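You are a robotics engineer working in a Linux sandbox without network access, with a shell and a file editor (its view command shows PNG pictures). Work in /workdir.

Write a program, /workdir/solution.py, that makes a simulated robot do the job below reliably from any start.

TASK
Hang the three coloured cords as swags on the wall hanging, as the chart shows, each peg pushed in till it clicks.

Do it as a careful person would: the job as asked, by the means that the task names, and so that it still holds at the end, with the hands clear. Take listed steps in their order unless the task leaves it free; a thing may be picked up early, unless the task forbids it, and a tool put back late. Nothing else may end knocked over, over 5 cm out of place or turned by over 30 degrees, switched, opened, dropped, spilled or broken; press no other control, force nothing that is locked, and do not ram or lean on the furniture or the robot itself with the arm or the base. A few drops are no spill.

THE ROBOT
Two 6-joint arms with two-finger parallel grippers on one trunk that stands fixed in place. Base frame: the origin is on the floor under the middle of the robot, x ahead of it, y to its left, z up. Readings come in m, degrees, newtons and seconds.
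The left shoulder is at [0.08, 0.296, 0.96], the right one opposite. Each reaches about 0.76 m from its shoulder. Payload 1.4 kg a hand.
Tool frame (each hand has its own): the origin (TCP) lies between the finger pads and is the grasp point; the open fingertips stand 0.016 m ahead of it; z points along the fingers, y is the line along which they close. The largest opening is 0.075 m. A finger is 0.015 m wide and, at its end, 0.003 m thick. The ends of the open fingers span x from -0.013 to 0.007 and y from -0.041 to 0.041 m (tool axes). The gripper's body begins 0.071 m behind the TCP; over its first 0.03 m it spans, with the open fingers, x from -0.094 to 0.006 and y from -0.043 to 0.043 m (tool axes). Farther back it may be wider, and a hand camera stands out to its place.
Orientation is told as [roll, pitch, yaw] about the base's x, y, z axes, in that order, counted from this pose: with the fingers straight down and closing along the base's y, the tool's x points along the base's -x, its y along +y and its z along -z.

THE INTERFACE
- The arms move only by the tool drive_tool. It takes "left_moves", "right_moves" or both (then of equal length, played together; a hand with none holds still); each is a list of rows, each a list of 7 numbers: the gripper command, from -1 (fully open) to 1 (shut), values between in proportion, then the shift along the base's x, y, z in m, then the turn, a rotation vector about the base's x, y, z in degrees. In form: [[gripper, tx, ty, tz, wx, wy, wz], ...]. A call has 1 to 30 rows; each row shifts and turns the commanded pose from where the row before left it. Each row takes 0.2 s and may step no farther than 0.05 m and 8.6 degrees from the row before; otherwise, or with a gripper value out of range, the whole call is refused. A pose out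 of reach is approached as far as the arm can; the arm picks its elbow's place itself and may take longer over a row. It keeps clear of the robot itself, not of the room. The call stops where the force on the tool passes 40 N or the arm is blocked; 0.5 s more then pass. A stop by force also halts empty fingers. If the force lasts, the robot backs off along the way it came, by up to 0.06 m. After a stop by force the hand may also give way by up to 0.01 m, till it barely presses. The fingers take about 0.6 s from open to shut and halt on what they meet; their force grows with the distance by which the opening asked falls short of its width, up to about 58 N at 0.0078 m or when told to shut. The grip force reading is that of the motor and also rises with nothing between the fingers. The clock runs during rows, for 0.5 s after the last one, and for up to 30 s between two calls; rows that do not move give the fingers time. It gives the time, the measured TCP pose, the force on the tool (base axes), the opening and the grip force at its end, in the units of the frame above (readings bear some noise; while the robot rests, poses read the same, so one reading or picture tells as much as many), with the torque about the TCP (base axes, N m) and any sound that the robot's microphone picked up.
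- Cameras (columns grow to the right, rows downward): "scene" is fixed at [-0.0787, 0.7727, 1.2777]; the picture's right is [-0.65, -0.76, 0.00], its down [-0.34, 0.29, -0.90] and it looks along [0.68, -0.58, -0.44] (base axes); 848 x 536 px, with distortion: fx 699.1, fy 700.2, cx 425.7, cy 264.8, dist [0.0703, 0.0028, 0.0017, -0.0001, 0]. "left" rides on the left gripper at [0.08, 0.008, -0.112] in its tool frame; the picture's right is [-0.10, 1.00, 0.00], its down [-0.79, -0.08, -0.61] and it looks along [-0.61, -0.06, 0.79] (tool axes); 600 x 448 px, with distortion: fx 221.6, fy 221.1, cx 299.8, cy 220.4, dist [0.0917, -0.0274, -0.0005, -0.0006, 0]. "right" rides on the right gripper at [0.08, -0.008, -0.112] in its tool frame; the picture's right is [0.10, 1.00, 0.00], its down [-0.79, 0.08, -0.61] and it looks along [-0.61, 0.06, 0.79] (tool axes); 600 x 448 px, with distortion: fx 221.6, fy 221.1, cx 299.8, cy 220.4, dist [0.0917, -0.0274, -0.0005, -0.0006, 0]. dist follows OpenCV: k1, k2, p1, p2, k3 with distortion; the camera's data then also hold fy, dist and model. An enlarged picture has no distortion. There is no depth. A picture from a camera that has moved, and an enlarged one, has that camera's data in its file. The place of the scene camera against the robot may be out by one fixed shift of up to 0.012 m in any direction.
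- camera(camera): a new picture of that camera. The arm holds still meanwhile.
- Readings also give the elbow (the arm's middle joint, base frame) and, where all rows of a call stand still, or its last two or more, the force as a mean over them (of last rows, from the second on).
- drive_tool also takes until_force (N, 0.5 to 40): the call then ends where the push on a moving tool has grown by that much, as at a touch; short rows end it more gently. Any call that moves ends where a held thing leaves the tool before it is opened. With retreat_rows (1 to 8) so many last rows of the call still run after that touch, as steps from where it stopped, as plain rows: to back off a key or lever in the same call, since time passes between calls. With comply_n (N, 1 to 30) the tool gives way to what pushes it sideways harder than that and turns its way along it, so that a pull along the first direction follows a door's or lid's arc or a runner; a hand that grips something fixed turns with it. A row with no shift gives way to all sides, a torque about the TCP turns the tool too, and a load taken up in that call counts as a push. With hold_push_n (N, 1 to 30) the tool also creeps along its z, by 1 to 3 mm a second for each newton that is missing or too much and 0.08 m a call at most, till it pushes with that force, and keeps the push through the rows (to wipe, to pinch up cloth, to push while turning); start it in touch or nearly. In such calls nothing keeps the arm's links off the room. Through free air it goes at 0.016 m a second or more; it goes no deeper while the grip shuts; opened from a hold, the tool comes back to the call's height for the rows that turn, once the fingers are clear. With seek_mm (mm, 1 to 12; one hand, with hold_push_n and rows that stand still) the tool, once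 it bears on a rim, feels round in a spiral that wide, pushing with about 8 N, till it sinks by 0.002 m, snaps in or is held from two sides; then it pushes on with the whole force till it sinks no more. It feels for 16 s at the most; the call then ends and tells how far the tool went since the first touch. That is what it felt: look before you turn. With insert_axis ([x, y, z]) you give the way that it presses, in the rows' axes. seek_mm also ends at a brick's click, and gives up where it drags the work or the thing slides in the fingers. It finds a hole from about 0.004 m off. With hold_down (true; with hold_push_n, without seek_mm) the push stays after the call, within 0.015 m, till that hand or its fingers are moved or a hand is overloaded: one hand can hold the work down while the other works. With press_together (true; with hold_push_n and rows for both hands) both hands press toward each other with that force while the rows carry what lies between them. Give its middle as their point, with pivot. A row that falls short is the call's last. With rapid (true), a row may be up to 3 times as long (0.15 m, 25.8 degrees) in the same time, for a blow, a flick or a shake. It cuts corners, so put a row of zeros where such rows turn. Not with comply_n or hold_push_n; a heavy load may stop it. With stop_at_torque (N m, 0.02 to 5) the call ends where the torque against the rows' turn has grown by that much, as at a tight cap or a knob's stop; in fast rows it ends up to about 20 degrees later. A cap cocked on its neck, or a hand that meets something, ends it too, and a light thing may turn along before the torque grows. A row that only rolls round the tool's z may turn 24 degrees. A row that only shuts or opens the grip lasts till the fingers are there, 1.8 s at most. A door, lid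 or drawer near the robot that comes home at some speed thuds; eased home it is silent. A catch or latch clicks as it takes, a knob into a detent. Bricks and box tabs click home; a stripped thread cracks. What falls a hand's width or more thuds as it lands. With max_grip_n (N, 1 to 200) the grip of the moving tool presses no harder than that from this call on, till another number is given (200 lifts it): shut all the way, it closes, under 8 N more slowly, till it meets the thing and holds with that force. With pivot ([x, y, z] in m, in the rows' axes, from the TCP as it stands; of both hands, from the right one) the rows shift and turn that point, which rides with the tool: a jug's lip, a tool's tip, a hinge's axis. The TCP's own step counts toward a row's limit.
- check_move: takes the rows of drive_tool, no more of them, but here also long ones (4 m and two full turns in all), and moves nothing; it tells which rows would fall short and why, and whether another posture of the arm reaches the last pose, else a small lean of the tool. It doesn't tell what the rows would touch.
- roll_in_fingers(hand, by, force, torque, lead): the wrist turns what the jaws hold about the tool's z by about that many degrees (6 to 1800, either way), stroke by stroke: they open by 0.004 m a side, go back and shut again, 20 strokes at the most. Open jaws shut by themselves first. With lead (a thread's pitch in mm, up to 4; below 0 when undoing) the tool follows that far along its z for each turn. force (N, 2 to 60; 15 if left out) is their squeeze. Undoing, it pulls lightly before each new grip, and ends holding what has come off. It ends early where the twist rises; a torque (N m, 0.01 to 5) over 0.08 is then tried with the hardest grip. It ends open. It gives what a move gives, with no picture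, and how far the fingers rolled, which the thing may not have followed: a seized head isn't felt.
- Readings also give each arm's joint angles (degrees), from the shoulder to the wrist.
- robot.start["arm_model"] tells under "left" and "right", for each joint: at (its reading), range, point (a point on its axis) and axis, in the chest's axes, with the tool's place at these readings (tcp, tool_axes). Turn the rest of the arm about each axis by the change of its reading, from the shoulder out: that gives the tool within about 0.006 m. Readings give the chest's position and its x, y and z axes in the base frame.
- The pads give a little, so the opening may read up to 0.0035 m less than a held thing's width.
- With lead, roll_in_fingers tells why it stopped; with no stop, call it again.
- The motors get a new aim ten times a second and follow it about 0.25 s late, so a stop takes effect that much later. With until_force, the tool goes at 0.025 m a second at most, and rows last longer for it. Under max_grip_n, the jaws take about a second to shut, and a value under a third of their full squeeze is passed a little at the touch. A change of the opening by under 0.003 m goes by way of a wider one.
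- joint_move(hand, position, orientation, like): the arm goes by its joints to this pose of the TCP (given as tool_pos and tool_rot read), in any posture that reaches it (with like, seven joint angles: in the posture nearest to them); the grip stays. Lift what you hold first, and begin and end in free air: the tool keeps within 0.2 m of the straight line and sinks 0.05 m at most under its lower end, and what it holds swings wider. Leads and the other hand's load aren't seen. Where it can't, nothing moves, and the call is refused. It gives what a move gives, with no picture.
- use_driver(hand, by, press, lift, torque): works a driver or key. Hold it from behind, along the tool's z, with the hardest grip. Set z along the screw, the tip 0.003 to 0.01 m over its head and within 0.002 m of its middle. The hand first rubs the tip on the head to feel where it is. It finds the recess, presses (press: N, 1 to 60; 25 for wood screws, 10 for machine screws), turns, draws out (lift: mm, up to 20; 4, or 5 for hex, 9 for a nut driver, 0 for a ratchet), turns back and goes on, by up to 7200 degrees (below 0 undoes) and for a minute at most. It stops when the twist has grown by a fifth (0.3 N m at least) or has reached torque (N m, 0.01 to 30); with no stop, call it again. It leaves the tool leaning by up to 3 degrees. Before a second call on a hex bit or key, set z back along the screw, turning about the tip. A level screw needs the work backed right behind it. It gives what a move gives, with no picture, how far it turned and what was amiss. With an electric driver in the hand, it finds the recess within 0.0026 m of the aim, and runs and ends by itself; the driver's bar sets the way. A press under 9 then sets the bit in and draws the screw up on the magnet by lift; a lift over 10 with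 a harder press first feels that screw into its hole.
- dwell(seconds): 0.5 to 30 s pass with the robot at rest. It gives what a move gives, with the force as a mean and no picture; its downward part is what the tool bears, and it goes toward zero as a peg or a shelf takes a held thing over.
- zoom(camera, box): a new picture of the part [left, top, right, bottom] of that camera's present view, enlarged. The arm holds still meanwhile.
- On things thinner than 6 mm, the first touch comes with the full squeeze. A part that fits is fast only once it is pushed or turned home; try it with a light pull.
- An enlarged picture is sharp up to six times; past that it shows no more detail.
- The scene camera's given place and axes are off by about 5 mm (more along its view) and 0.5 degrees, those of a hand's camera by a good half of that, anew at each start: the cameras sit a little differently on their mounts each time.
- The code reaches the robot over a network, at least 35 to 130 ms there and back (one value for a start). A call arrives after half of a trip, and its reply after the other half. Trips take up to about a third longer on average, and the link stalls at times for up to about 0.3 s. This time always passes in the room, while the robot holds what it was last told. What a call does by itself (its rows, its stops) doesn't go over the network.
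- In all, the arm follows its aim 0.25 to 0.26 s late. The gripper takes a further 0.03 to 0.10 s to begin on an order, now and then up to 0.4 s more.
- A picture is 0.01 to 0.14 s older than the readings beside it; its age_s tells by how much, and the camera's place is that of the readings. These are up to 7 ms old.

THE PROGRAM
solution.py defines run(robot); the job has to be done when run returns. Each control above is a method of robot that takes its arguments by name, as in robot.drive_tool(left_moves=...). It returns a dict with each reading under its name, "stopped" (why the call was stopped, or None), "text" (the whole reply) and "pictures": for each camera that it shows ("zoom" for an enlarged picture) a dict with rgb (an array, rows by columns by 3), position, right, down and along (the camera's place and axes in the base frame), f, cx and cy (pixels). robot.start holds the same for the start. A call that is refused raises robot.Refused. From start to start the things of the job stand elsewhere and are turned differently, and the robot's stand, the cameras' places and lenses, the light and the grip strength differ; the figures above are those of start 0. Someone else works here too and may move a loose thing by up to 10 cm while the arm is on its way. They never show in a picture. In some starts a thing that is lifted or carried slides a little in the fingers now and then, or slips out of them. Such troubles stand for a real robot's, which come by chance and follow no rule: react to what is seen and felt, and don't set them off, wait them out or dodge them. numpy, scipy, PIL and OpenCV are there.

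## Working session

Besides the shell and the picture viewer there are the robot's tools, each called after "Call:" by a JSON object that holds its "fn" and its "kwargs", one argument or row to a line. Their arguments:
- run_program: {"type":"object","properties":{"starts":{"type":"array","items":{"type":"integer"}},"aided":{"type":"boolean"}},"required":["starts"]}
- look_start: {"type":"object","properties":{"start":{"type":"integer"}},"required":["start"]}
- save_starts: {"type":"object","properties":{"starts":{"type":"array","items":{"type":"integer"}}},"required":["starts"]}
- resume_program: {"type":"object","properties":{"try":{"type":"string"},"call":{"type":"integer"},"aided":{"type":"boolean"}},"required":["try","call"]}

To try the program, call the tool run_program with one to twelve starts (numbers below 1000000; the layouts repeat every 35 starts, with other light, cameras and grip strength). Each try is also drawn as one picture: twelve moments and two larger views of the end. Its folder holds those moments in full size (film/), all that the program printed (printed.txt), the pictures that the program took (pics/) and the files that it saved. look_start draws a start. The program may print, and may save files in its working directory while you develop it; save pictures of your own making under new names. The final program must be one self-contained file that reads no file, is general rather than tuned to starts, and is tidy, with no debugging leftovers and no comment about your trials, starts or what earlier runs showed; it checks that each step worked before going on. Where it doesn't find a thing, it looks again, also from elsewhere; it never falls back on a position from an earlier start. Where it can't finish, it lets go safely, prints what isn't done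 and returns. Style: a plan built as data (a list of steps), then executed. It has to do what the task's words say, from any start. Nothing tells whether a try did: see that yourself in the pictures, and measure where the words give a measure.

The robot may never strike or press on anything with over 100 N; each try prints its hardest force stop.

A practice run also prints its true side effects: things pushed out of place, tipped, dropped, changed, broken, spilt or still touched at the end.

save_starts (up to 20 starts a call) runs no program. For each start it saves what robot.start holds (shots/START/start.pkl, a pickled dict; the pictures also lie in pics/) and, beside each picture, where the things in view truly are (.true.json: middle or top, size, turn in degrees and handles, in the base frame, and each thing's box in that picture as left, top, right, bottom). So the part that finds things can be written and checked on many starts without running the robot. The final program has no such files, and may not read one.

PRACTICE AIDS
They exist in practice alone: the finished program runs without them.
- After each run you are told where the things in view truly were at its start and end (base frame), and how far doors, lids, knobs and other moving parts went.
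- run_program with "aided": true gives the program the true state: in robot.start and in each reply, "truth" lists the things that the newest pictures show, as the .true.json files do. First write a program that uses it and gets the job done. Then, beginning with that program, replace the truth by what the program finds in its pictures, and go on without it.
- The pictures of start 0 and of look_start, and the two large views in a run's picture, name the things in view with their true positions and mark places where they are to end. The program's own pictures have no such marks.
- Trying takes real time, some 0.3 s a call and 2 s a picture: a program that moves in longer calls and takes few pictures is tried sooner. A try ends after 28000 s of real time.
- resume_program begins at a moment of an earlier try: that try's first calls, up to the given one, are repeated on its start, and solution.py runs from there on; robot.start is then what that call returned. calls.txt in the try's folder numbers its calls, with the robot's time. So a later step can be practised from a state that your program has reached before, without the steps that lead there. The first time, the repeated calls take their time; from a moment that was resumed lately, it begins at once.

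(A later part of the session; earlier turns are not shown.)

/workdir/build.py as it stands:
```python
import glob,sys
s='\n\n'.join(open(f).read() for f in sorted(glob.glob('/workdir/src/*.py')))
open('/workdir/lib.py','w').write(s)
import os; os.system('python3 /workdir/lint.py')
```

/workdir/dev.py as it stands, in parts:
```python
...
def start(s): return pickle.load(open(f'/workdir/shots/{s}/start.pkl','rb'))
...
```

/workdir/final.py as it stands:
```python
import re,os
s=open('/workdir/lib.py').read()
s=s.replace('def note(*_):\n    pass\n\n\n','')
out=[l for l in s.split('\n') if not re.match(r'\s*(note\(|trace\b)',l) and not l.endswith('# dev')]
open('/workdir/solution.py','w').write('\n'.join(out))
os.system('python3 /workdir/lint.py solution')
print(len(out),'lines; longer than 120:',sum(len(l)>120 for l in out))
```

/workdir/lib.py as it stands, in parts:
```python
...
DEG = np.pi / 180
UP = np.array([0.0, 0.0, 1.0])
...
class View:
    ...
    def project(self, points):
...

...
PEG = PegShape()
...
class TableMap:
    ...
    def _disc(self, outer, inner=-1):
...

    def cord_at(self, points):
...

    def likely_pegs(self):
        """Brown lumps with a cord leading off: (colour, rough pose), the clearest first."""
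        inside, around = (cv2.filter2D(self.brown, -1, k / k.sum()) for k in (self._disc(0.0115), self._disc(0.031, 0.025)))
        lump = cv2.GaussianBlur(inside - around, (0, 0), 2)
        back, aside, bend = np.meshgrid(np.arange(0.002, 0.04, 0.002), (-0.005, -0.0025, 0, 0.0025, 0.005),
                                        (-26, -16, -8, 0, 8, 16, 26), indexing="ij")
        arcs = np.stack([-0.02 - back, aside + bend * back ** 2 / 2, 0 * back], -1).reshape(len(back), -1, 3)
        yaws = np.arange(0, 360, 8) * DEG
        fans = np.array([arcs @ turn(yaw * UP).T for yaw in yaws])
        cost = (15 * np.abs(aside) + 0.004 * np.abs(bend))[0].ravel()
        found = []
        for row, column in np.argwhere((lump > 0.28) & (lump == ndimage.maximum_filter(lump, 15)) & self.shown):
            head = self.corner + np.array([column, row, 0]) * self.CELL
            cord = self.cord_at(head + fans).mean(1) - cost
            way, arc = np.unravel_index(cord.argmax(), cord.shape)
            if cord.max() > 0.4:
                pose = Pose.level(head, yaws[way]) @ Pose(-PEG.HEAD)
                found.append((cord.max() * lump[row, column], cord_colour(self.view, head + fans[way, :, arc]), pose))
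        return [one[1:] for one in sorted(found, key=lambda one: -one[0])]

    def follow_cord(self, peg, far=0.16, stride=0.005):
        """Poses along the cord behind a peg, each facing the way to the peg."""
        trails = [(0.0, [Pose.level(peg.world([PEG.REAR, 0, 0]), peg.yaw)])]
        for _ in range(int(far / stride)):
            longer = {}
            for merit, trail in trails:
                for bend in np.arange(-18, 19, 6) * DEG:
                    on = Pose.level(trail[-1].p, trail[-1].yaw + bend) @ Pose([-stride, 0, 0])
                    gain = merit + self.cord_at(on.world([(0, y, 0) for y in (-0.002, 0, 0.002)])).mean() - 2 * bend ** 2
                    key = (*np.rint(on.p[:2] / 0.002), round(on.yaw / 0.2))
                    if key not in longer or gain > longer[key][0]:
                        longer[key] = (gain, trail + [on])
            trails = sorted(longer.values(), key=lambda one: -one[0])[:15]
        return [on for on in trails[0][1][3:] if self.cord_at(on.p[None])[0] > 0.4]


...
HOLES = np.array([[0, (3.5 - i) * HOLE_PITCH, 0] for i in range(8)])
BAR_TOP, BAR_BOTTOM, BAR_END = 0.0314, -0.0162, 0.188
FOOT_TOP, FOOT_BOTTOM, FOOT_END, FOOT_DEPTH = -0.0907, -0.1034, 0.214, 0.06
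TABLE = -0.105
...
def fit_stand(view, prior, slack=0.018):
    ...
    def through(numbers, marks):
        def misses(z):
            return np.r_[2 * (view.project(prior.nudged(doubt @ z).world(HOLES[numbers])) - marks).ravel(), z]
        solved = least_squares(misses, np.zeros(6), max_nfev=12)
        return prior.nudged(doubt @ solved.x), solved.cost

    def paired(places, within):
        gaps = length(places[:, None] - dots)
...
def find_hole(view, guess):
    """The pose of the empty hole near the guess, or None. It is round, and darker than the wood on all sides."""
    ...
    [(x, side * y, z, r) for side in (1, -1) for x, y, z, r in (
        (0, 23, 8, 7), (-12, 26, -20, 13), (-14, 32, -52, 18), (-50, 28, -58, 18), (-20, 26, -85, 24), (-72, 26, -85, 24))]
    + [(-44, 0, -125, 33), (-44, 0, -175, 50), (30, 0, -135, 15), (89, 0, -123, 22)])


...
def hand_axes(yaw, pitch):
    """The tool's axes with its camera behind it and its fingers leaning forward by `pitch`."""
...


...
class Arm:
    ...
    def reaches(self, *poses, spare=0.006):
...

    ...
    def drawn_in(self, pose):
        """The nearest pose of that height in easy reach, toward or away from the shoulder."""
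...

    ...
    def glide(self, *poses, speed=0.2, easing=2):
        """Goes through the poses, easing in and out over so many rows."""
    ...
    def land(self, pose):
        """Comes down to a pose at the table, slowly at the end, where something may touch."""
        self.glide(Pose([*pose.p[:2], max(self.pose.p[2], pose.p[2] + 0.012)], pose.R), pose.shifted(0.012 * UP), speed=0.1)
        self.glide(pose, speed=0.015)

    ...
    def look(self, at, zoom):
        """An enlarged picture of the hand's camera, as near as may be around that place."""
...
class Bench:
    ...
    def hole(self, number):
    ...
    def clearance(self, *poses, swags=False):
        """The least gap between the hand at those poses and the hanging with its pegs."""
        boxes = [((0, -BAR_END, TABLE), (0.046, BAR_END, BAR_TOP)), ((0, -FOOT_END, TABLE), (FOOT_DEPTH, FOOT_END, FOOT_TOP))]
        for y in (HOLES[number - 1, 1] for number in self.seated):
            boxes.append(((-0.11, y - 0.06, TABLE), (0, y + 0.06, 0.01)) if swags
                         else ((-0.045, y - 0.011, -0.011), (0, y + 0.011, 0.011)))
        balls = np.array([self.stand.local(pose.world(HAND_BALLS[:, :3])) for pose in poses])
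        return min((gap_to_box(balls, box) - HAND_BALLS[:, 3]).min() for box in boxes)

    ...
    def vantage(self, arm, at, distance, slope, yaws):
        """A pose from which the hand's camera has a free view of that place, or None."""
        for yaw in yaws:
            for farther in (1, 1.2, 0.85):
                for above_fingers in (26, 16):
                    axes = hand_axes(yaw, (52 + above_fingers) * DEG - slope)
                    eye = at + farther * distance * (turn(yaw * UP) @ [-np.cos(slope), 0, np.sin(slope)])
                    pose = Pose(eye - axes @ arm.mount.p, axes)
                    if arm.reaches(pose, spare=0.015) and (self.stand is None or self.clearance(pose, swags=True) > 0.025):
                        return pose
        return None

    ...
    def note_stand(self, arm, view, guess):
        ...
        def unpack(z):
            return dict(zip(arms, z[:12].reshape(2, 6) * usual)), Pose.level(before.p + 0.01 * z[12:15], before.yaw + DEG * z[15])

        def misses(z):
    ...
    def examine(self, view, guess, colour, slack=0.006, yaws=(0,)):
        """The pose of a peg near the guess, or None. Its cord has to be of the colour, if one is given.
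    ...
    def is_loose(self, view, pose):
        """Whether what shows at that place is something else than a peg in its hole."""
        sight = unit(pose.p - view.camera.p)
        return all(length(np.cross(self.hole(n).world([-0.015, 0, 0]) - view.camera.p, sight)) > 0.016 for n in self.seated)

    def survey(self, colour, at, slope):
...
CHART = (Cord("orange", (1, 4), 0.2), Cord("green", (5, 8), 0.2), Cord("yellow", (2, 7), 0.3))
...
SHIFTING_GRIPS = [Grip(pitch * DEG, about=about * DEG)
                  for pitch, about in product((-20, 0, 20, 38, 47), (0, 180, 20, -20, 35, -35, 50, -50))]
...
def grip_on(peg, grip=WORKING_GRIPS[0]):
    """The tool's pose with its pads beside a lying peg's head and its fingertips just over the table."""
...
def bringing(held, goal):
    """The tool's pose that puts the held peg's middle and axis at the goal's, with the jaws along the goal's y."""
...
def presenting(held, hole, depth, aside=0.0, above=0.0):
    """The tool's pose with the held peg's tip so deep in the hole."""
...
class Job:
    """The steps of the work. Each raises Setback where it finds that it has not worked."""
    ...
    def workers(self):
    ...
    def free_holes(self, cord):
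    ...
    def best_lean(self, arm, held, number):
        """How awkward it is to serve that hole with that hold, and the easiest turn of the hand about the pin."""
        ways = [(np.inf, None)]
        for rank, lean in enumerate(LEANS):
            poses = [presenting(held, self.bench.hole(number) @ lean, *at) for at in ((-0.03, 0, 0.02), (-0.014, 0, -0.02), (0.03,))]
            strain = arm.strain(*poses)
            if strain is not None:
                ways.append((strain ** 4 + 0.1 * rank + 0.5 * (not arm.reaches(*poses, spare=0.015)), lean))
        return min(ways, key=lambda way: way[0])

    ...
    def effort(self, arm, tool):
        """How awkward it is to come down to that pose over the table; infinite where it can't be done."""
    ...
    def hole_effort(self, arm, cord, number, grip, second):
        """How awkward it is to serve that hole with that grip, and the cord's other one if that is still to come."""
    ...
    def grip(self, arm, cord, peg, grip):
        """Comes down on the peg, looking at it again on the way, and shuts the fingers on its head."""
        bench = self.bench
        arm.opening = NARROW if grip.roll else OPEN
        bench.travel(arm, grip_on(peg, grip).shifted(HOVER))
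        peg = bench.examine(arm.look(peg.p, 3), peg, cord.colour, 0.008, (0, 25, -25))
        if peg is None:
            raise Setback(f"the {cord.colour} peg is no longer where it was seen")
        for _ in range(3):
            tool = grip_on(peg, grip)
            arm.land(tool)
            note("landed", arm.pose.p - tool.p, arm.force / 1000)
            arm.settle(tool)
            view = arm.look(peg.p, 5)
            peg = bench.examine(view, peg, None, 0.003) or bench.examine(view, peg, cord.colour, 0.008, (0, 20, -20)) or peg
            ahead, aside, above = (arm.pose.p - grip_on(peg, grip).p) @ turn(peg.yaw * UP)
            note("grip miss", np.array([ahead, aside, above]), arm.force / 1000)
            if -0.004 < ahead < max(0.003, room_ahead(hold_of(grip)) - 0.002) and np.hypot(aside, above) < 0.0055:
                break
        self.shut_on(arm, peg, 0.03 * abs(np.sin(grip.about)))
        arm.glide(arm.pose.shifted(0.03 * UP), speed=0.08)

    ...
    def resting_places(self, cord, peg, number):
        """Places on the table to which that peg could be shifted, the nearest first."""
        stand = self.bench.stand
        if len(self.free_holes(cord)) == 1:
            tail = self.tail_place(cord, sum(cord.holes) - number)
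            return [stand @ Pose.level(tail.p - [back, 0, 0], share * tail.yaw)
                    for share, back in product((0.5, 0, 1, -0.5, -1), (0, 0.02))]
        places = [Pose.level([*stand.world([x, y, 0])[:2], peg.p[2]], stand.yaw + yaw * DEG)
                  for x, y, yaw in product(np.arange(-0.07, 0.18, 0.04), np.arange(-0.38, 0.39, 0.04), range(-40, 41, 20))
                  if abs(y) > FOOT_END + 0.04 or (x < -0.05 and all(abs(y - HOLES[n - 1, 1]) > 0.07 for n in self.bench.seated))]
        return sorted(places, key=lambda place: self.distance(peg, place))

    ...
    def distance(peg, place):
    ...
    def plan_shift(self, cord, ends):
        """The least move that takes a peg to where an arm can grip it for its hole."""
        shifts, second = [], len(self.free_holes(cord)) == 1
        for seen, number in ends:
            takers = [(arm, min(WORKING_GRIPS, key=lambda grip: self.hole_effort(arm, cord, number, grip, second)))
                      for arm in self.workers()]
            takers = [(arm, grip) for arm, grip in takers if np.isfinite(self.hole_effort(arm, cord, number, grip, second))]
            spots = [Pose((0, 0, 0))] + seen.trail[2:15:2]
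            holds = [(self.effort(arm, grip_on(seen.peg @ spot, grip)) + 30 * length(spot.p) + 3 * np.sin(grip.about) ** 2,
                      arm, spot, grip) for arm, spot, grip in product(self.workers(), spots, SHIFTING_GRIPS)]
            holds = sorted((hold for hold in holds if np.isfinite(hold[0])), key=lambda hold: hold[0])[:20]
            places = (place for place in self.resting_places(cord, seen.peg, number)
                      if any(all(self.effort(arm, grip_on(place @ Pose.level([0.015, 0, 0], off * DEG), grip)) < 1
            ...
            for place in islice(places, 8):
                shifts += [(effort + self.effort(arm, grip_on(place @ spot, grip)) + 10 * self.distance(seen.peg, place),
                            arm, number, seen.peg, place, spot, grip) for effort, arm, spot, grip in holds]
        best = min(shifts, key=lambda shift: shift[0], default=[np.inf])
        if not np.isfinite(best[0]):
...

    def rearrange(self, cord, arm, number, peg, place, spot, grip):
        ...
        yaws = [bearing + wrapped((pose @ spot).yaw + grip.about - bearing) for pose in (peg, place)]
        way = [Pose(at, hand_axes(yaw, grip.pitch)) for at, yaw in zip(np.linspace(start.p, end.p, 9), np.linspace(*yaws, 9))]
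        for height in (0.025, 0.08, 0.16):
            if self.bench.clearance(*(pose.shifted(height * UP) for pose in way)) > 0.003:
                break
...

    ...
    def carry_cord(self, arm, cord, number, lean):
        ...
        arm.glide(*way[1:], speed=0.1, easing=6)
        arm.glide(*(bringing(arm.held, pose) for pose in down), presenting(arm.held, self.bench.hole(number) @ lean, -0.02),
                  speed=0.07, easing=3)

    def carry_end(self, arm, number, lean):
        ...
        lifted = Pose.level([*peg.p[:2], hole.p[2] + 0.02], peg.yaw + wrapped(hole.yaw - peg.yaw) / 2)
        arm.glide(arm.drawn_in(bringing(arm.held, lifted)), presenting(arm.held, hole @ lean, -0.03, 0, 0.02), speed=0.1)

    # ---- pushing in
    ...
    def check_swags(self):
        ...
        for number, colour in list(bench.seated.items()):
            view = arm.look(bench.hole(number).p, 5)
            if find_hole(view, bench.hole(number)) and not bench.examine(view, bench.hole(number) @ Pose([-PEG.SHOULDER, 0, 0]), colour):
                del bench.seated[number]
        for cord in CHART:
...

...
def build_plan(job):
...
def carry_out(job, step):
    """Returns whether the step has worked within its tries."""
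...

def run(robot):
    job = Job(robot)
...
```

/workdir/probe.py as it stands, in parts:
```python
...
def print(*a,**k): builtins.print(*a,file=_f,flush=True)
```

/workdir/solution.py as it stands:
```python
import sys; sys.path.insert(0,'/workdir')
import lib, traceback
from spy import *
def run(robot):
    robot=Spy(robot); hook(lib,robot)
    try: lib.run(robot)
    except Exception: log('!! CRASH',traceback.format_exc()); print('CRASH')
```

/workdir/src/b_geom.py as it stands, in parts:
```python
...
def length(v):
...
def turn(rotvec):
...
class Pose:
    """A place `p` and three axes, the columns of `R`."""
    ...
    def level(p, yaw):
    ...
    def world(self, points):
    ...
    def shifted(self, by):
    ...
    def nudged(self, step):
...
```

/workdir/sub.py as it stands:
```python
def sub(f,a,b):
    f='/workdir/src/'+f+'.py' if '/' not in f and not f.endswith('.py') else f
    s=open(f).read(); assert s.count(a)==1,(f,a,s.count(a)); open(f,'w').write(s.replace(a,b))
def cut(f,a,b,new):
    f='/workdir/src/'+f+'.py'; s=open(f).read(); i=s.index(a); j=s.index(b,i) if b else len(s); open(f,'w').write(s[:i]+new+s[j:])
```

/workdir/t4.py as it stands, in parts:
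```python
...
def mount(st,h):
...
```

```bash
cd /workdir && cat > e1.py <<'EOF'
from sub import *
sub('d_peg','''        inside, around = (cv2.filter2D(self.brown, -1, k / k.sum()) for k in (self._disc(0.0115), self._disc(0.031, 0.025)))
''','''        discs = self._disc(0.0115), self._disc(0.031, 0.025)
        inside, around = (cv2.filter2D(self.brown, -1, disc / disc.sum()) for disc in discs)
''')
sub('d_peg','''                    gain = merit + self.cord_at(on.world([(0, y, 0) for y in (-0.002, 0, 0.002)])).mean() - 2 * bend ** 2
''','''                    across = on.world([(0, y, 0) for y in (-0.002, 0, 0.002)])
                    gain = merit + self.cord_at(across).mean() - 2 * bend ** 2
''')
sub('e_stand','''        solved = least_squares(
            lambda z: np.r_[3 * (view.project(guess.nudged(doubt @ z).world(holes)) - dots[row]).ravel(), z], np.zeros(6))
        pose = guess.nudged(doubt @ solved.x)
''','''
        def misses(z):
            return np.r_[3 * (view.project(guess.nudged(doubt @ z).world(holes)) - dots[row]).ravel(), z]

        pose = guess.nudged(doubt @ least_squares(misses, np.zeros(6)).x)
''')
sub('g_arm','''        (0, 23, 8, 7), (-12, 26, -20, 13), (-14, 32, -52, 18), (-50, 28, -58, 18), (-20, 26, -85, 24), (-72, 26, -85, 24))]
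''','''        (0, 23, 8, 7), (-12, 26, -20, 13), (-14, 32, -52, 18),
        (-50, 28, -58, 18), (-20, 26, -85, 24), (-72, 26, -85, 24))]
''')
sub('g_arm','''        self.glide(Pose([*pose.p[:2], max(self.pose.p[2], pose.p[2] + 0.012)], pose.R), pose.shifted(0.012 * UP), speed=0.1)
''','''        near = pose.shifted(0.012 * UP)
        self.glide(near.shifted(max(0, self.pose.p[2] - near.p[2]) * UP), near, speed=0.1)
''')
sub('h_bench','''        boxes = [((0, -BAR_END, TABLE), (0.046, BAR_END, BAR_TOP)), ((0, -FOOT_END, TABLE), (FOOT_DEPTH, FOOT_END, FOOT_TOP))]
''','''        boxes = [((0, -BAR_END, TABLE), (BAR_DEPTH, BAR_END, BAR_TOP)),
                 ((0, -FOOT_END, TABLE), (FOOT_DEPTH, FOOT_END, FOOT_TOP))]
''')
sub('e_stand','BAR_TOP, BAR_BOTTOM, BAR_END = 0.0314, -0.0162, 0.188','BAR_TOP, BAR_BOTTOM, BAR_END, BAR_DEPTH = 0.0314, -0.0162, 0.188, 0.046')
sub('h_bench','''        for yaw in yaws:
            for farther in (1, 1.2, 0.85):
                for above_fingers in (26, 16):
                    axes = hand_axes(yaw, (52 + above_fingers) * DEG - slope)
                    eye = at + farther * distance * (turn(yaw * UP) @ [-np.cos(slope), 0, np.sin(slope)])
                    pose = Pose(eye - axes @ arm.mount.p, axes)
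                    if arm.reaches(pose, spare=0.015) and (self.stand is None or self.clearance(pose, swags=True) > 0.025):
                        return pose
''','''        for yaw, farther, above_fingers in product(yaws, (1, 1.2, 0.85), (26, 16)):
            axes = hand_axes(yaw, (52 + above_fingers) * DEG - slope)
            eye = at + farther * distance * (turn(yaw * UP) @ [-np.cos(slope), 0, np.sin(slope)])
            pose = Pose(eye - axes @ arm.mount.p, axes)
            if arm.reaches(pose, spare=0.015) and (self.stand is None or self.clearance(pose, swags=True) > 0.025):
                return pose
''')
sub('h_bench','''            return dict(zip(arms, z[:12].reshape(2, 6) * usual)), Pose.level(before.p + 0.01 * z[12:15], before.yaw + DEG * z[15])
''','''            level = Pose.level(before.p + 0.01 * z[12:15], before.yaw + DEG * z[15])
            return dict(zip(arms, z[:12].reshape(2, 6) * usual)), level
''')
sub('h_bench','''        return all(length(np.cross(self.hole(n).world([-0.015, 0, 0]) - view.camera.p, sight)) > 0.016 for n in self.seated)
''','''        heads = [self.hole(number).world([-0.015, 0, 0]) for number in self.seated]
        return all(length(np.cross(head - view.camera.p, sight)) > 0.016 for head in heads)
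''')
sub('i_job','''            poses = [presenting(held, self.bench.hole(number) @ lean, *at) for at in ((-0.03, 0, 0.02), (-0.014, 0, -0.02), (0.03,))]
''','''            poses = [presenting(held, self.bench.hole(number) @ lean, *at)
                     for at in ((-0.03, 0, 0.02), (-0.014, 0, -0.02), (0.03, 0, 0))]
''')
sub('i_job','''            peg = bench.examine(view, peg, None, 0.003) or bench.examine(view, peg, cord.colour, 0.008, (0, 20, -20)) or peg
''','''            peg = (bench.examine(view, peg, None, 0.003)
                   or bench.examine(view, peg, cord.colour, 0.008, (0, 20, -20)) or peg)
''')
sub('i_job','''        places = [Pose.level([*stand.world([x, y, 0])[:2], peg.p[2]], stand.yaw + yaw * DEG)
                  for x, y, yaw in product(np.arange(-0.07, 0.18, 0.04), np.arange(-0.38, 0.39, 0.04), range(-40, 41, 20))
                  if abs(y) > FOOT_END + 0.04 or (x < -0.05 and all(abs(y - HOLES[n - 1, 1]) > 0.07 for n in self.bench.seated))]
''','''        taken = [HOLES[hole - 1, 1] for hole in self.bench.seated]
        spots = [(x, y) for x, y in product(np.arange(-0.07, 0.18, 0.04), np.arange(-0.38, 0.39, 0.04))
                 if abs(y) > FOOT_END + 0.04 or (x < -0.05 and all(abs(y - other) > 0.07 for other in taken))]
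        places = [Pose.level([*stand.world([x, y, 0])[:2], peg.p[2]], stand.yaw + yaw * DEG)
                  for (x, y), yaw in product(spots, range(-40, 41, 20))]
''')
sub('i_job','''            takers = [(arm, grip) for arm, grip in takers if np.isfinite(self.hole_effort(arm, cord, number, grip, second))]
''','''            takers = [(arm, grip) for arm, grip in takers
                      if np.isfinite(self.hole_effort(arm, cord, number, grip, second))]
''')
sub('i_job','''            holds = [(self.effort(arm, grip_on(seen.peg @ spot, grip)) + 30 * length(spot.p) + 3 * np.sin(grip.about) ** 2,
                      arm, spot, grip) for arm, spot, grip in product(self.workers(), spots, SHIFTING_GRIPS)]
''','''            holds = [(self.effort(arm, grip_on(seen.peg @ spot, grip)) + 30 * length(spot.p)
                      + 3 * np.sin(grip.about) ** 2, arm, spot, grip)
                     for arm, spot, grip in product(self.workers(), spots, SHIFTING_GRIPS)]
''')
sub('i_job','''                shifts += [(effort + self.effort(arm, grip_on(place @ spot, grip)) + 10 * self.distance(seen.peg, place),
''','''                far = 10 * self.distance(seen.peg, place)
                shifts += [(effort + self.effort(arm, grip_on(place @ spot, grip)) + far,
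''')
sub('i_job','''        way = [Pose(at, hand_axes(yaw, grip.pitch)) for at, yaw in zip(np.linspace(start.p, end.p, 9), np.linspace(*yaws, 9))]
''','''        way = [Pose(at, hand_axes(yaw, grip.pitch))
               for at, yaw in zip(np.linspace(start.p, end.p, 9), np.linspace(*yaws, 9))]
''')
sub('i_job','''        arm.glide(*(bringing(arm.held, pose) for pose in down), presenting(arm.held, self.bench.hole(number) @ lean, -0.02),
                  speed=0.07, easing=3)
''','''        at_the_hole = presenting(arm.held, self.bench.hole(number) @ lean, -0.02)
        arm.glide(*(bringing(arm.held, pose) for pose in down), at_the_hole, speed=0.07, easing=3)
''')
sub('i_job','''        arm.glide(arm.drawn_in(bringing(arm.held, lifted)), presenting(arm.held, hole @ lean, -0.03, 0, 0.02), speed=0.1)
''','''        over_the_hole = presenting(arm.held, hole @ lean, -0.03, 0, 0.02)
        arm.glide(arm.drawn_in(bringing(arm.held, lifted)), over_the_hole, speed=0.1)
''')
sub('i_job','''            view = arm.look(bench.hole(number).p, 5)
            if find_hole(view, bench.hole(number)) and not bench.examine(view, bench.hole(number) @ Pose([-PEG.SHOULDER, 0, 0]), colour):
''','''            hole = bench.hole(number)
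            view = arm.look(hole.p, 5)
            if find_hole(view, hole) and not bench.examine(view, hole @ Pose([-PEG.SHOULDER, 0, 0]), colour):
''')
EOF
python3 e1.py && python3 build.py && python3 final.py && grep -n "note\|trace" solution.py
```

```text
1571 lines; longer than 120: 0
954:                    self.note_stand(arm, view, stand)
959:    def note_stand(self, arm, view, guess):
991:                    good += self.note_stand(arm, view, row if count == len(HOLES) else self.stand)
```

```bash
cd /workdir && cat > e2.py <<'EOF'
from sub import *
cut('i_job','def run(robot):',None,'''def report(job, plan, failed):
    undone = [f"the {cord.colour} peg is not in hole {number}" for cord in CHART for number in job.free_holes(cord)]
    undone += [f"could not {step.name}" for step in failed if step in (plan[0], plan[-1])]
    print("Not done: " + "; ".join(undone) if undone else "All three swags hang, and every peg has clicked.")


def run(robot):
    job = Job(robot)
    plan, failed = build_plan(job), []
    for step in plan:
        if not carry_out(job, step):
            failed.append(step)
        if job.bench.stand is None:
            break
    report(job, plan, failed)
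''')
EOF
python3 e2.py && python3 build.py && python3 final.py
```

```text
1581 lines; longer than 120: 0
```

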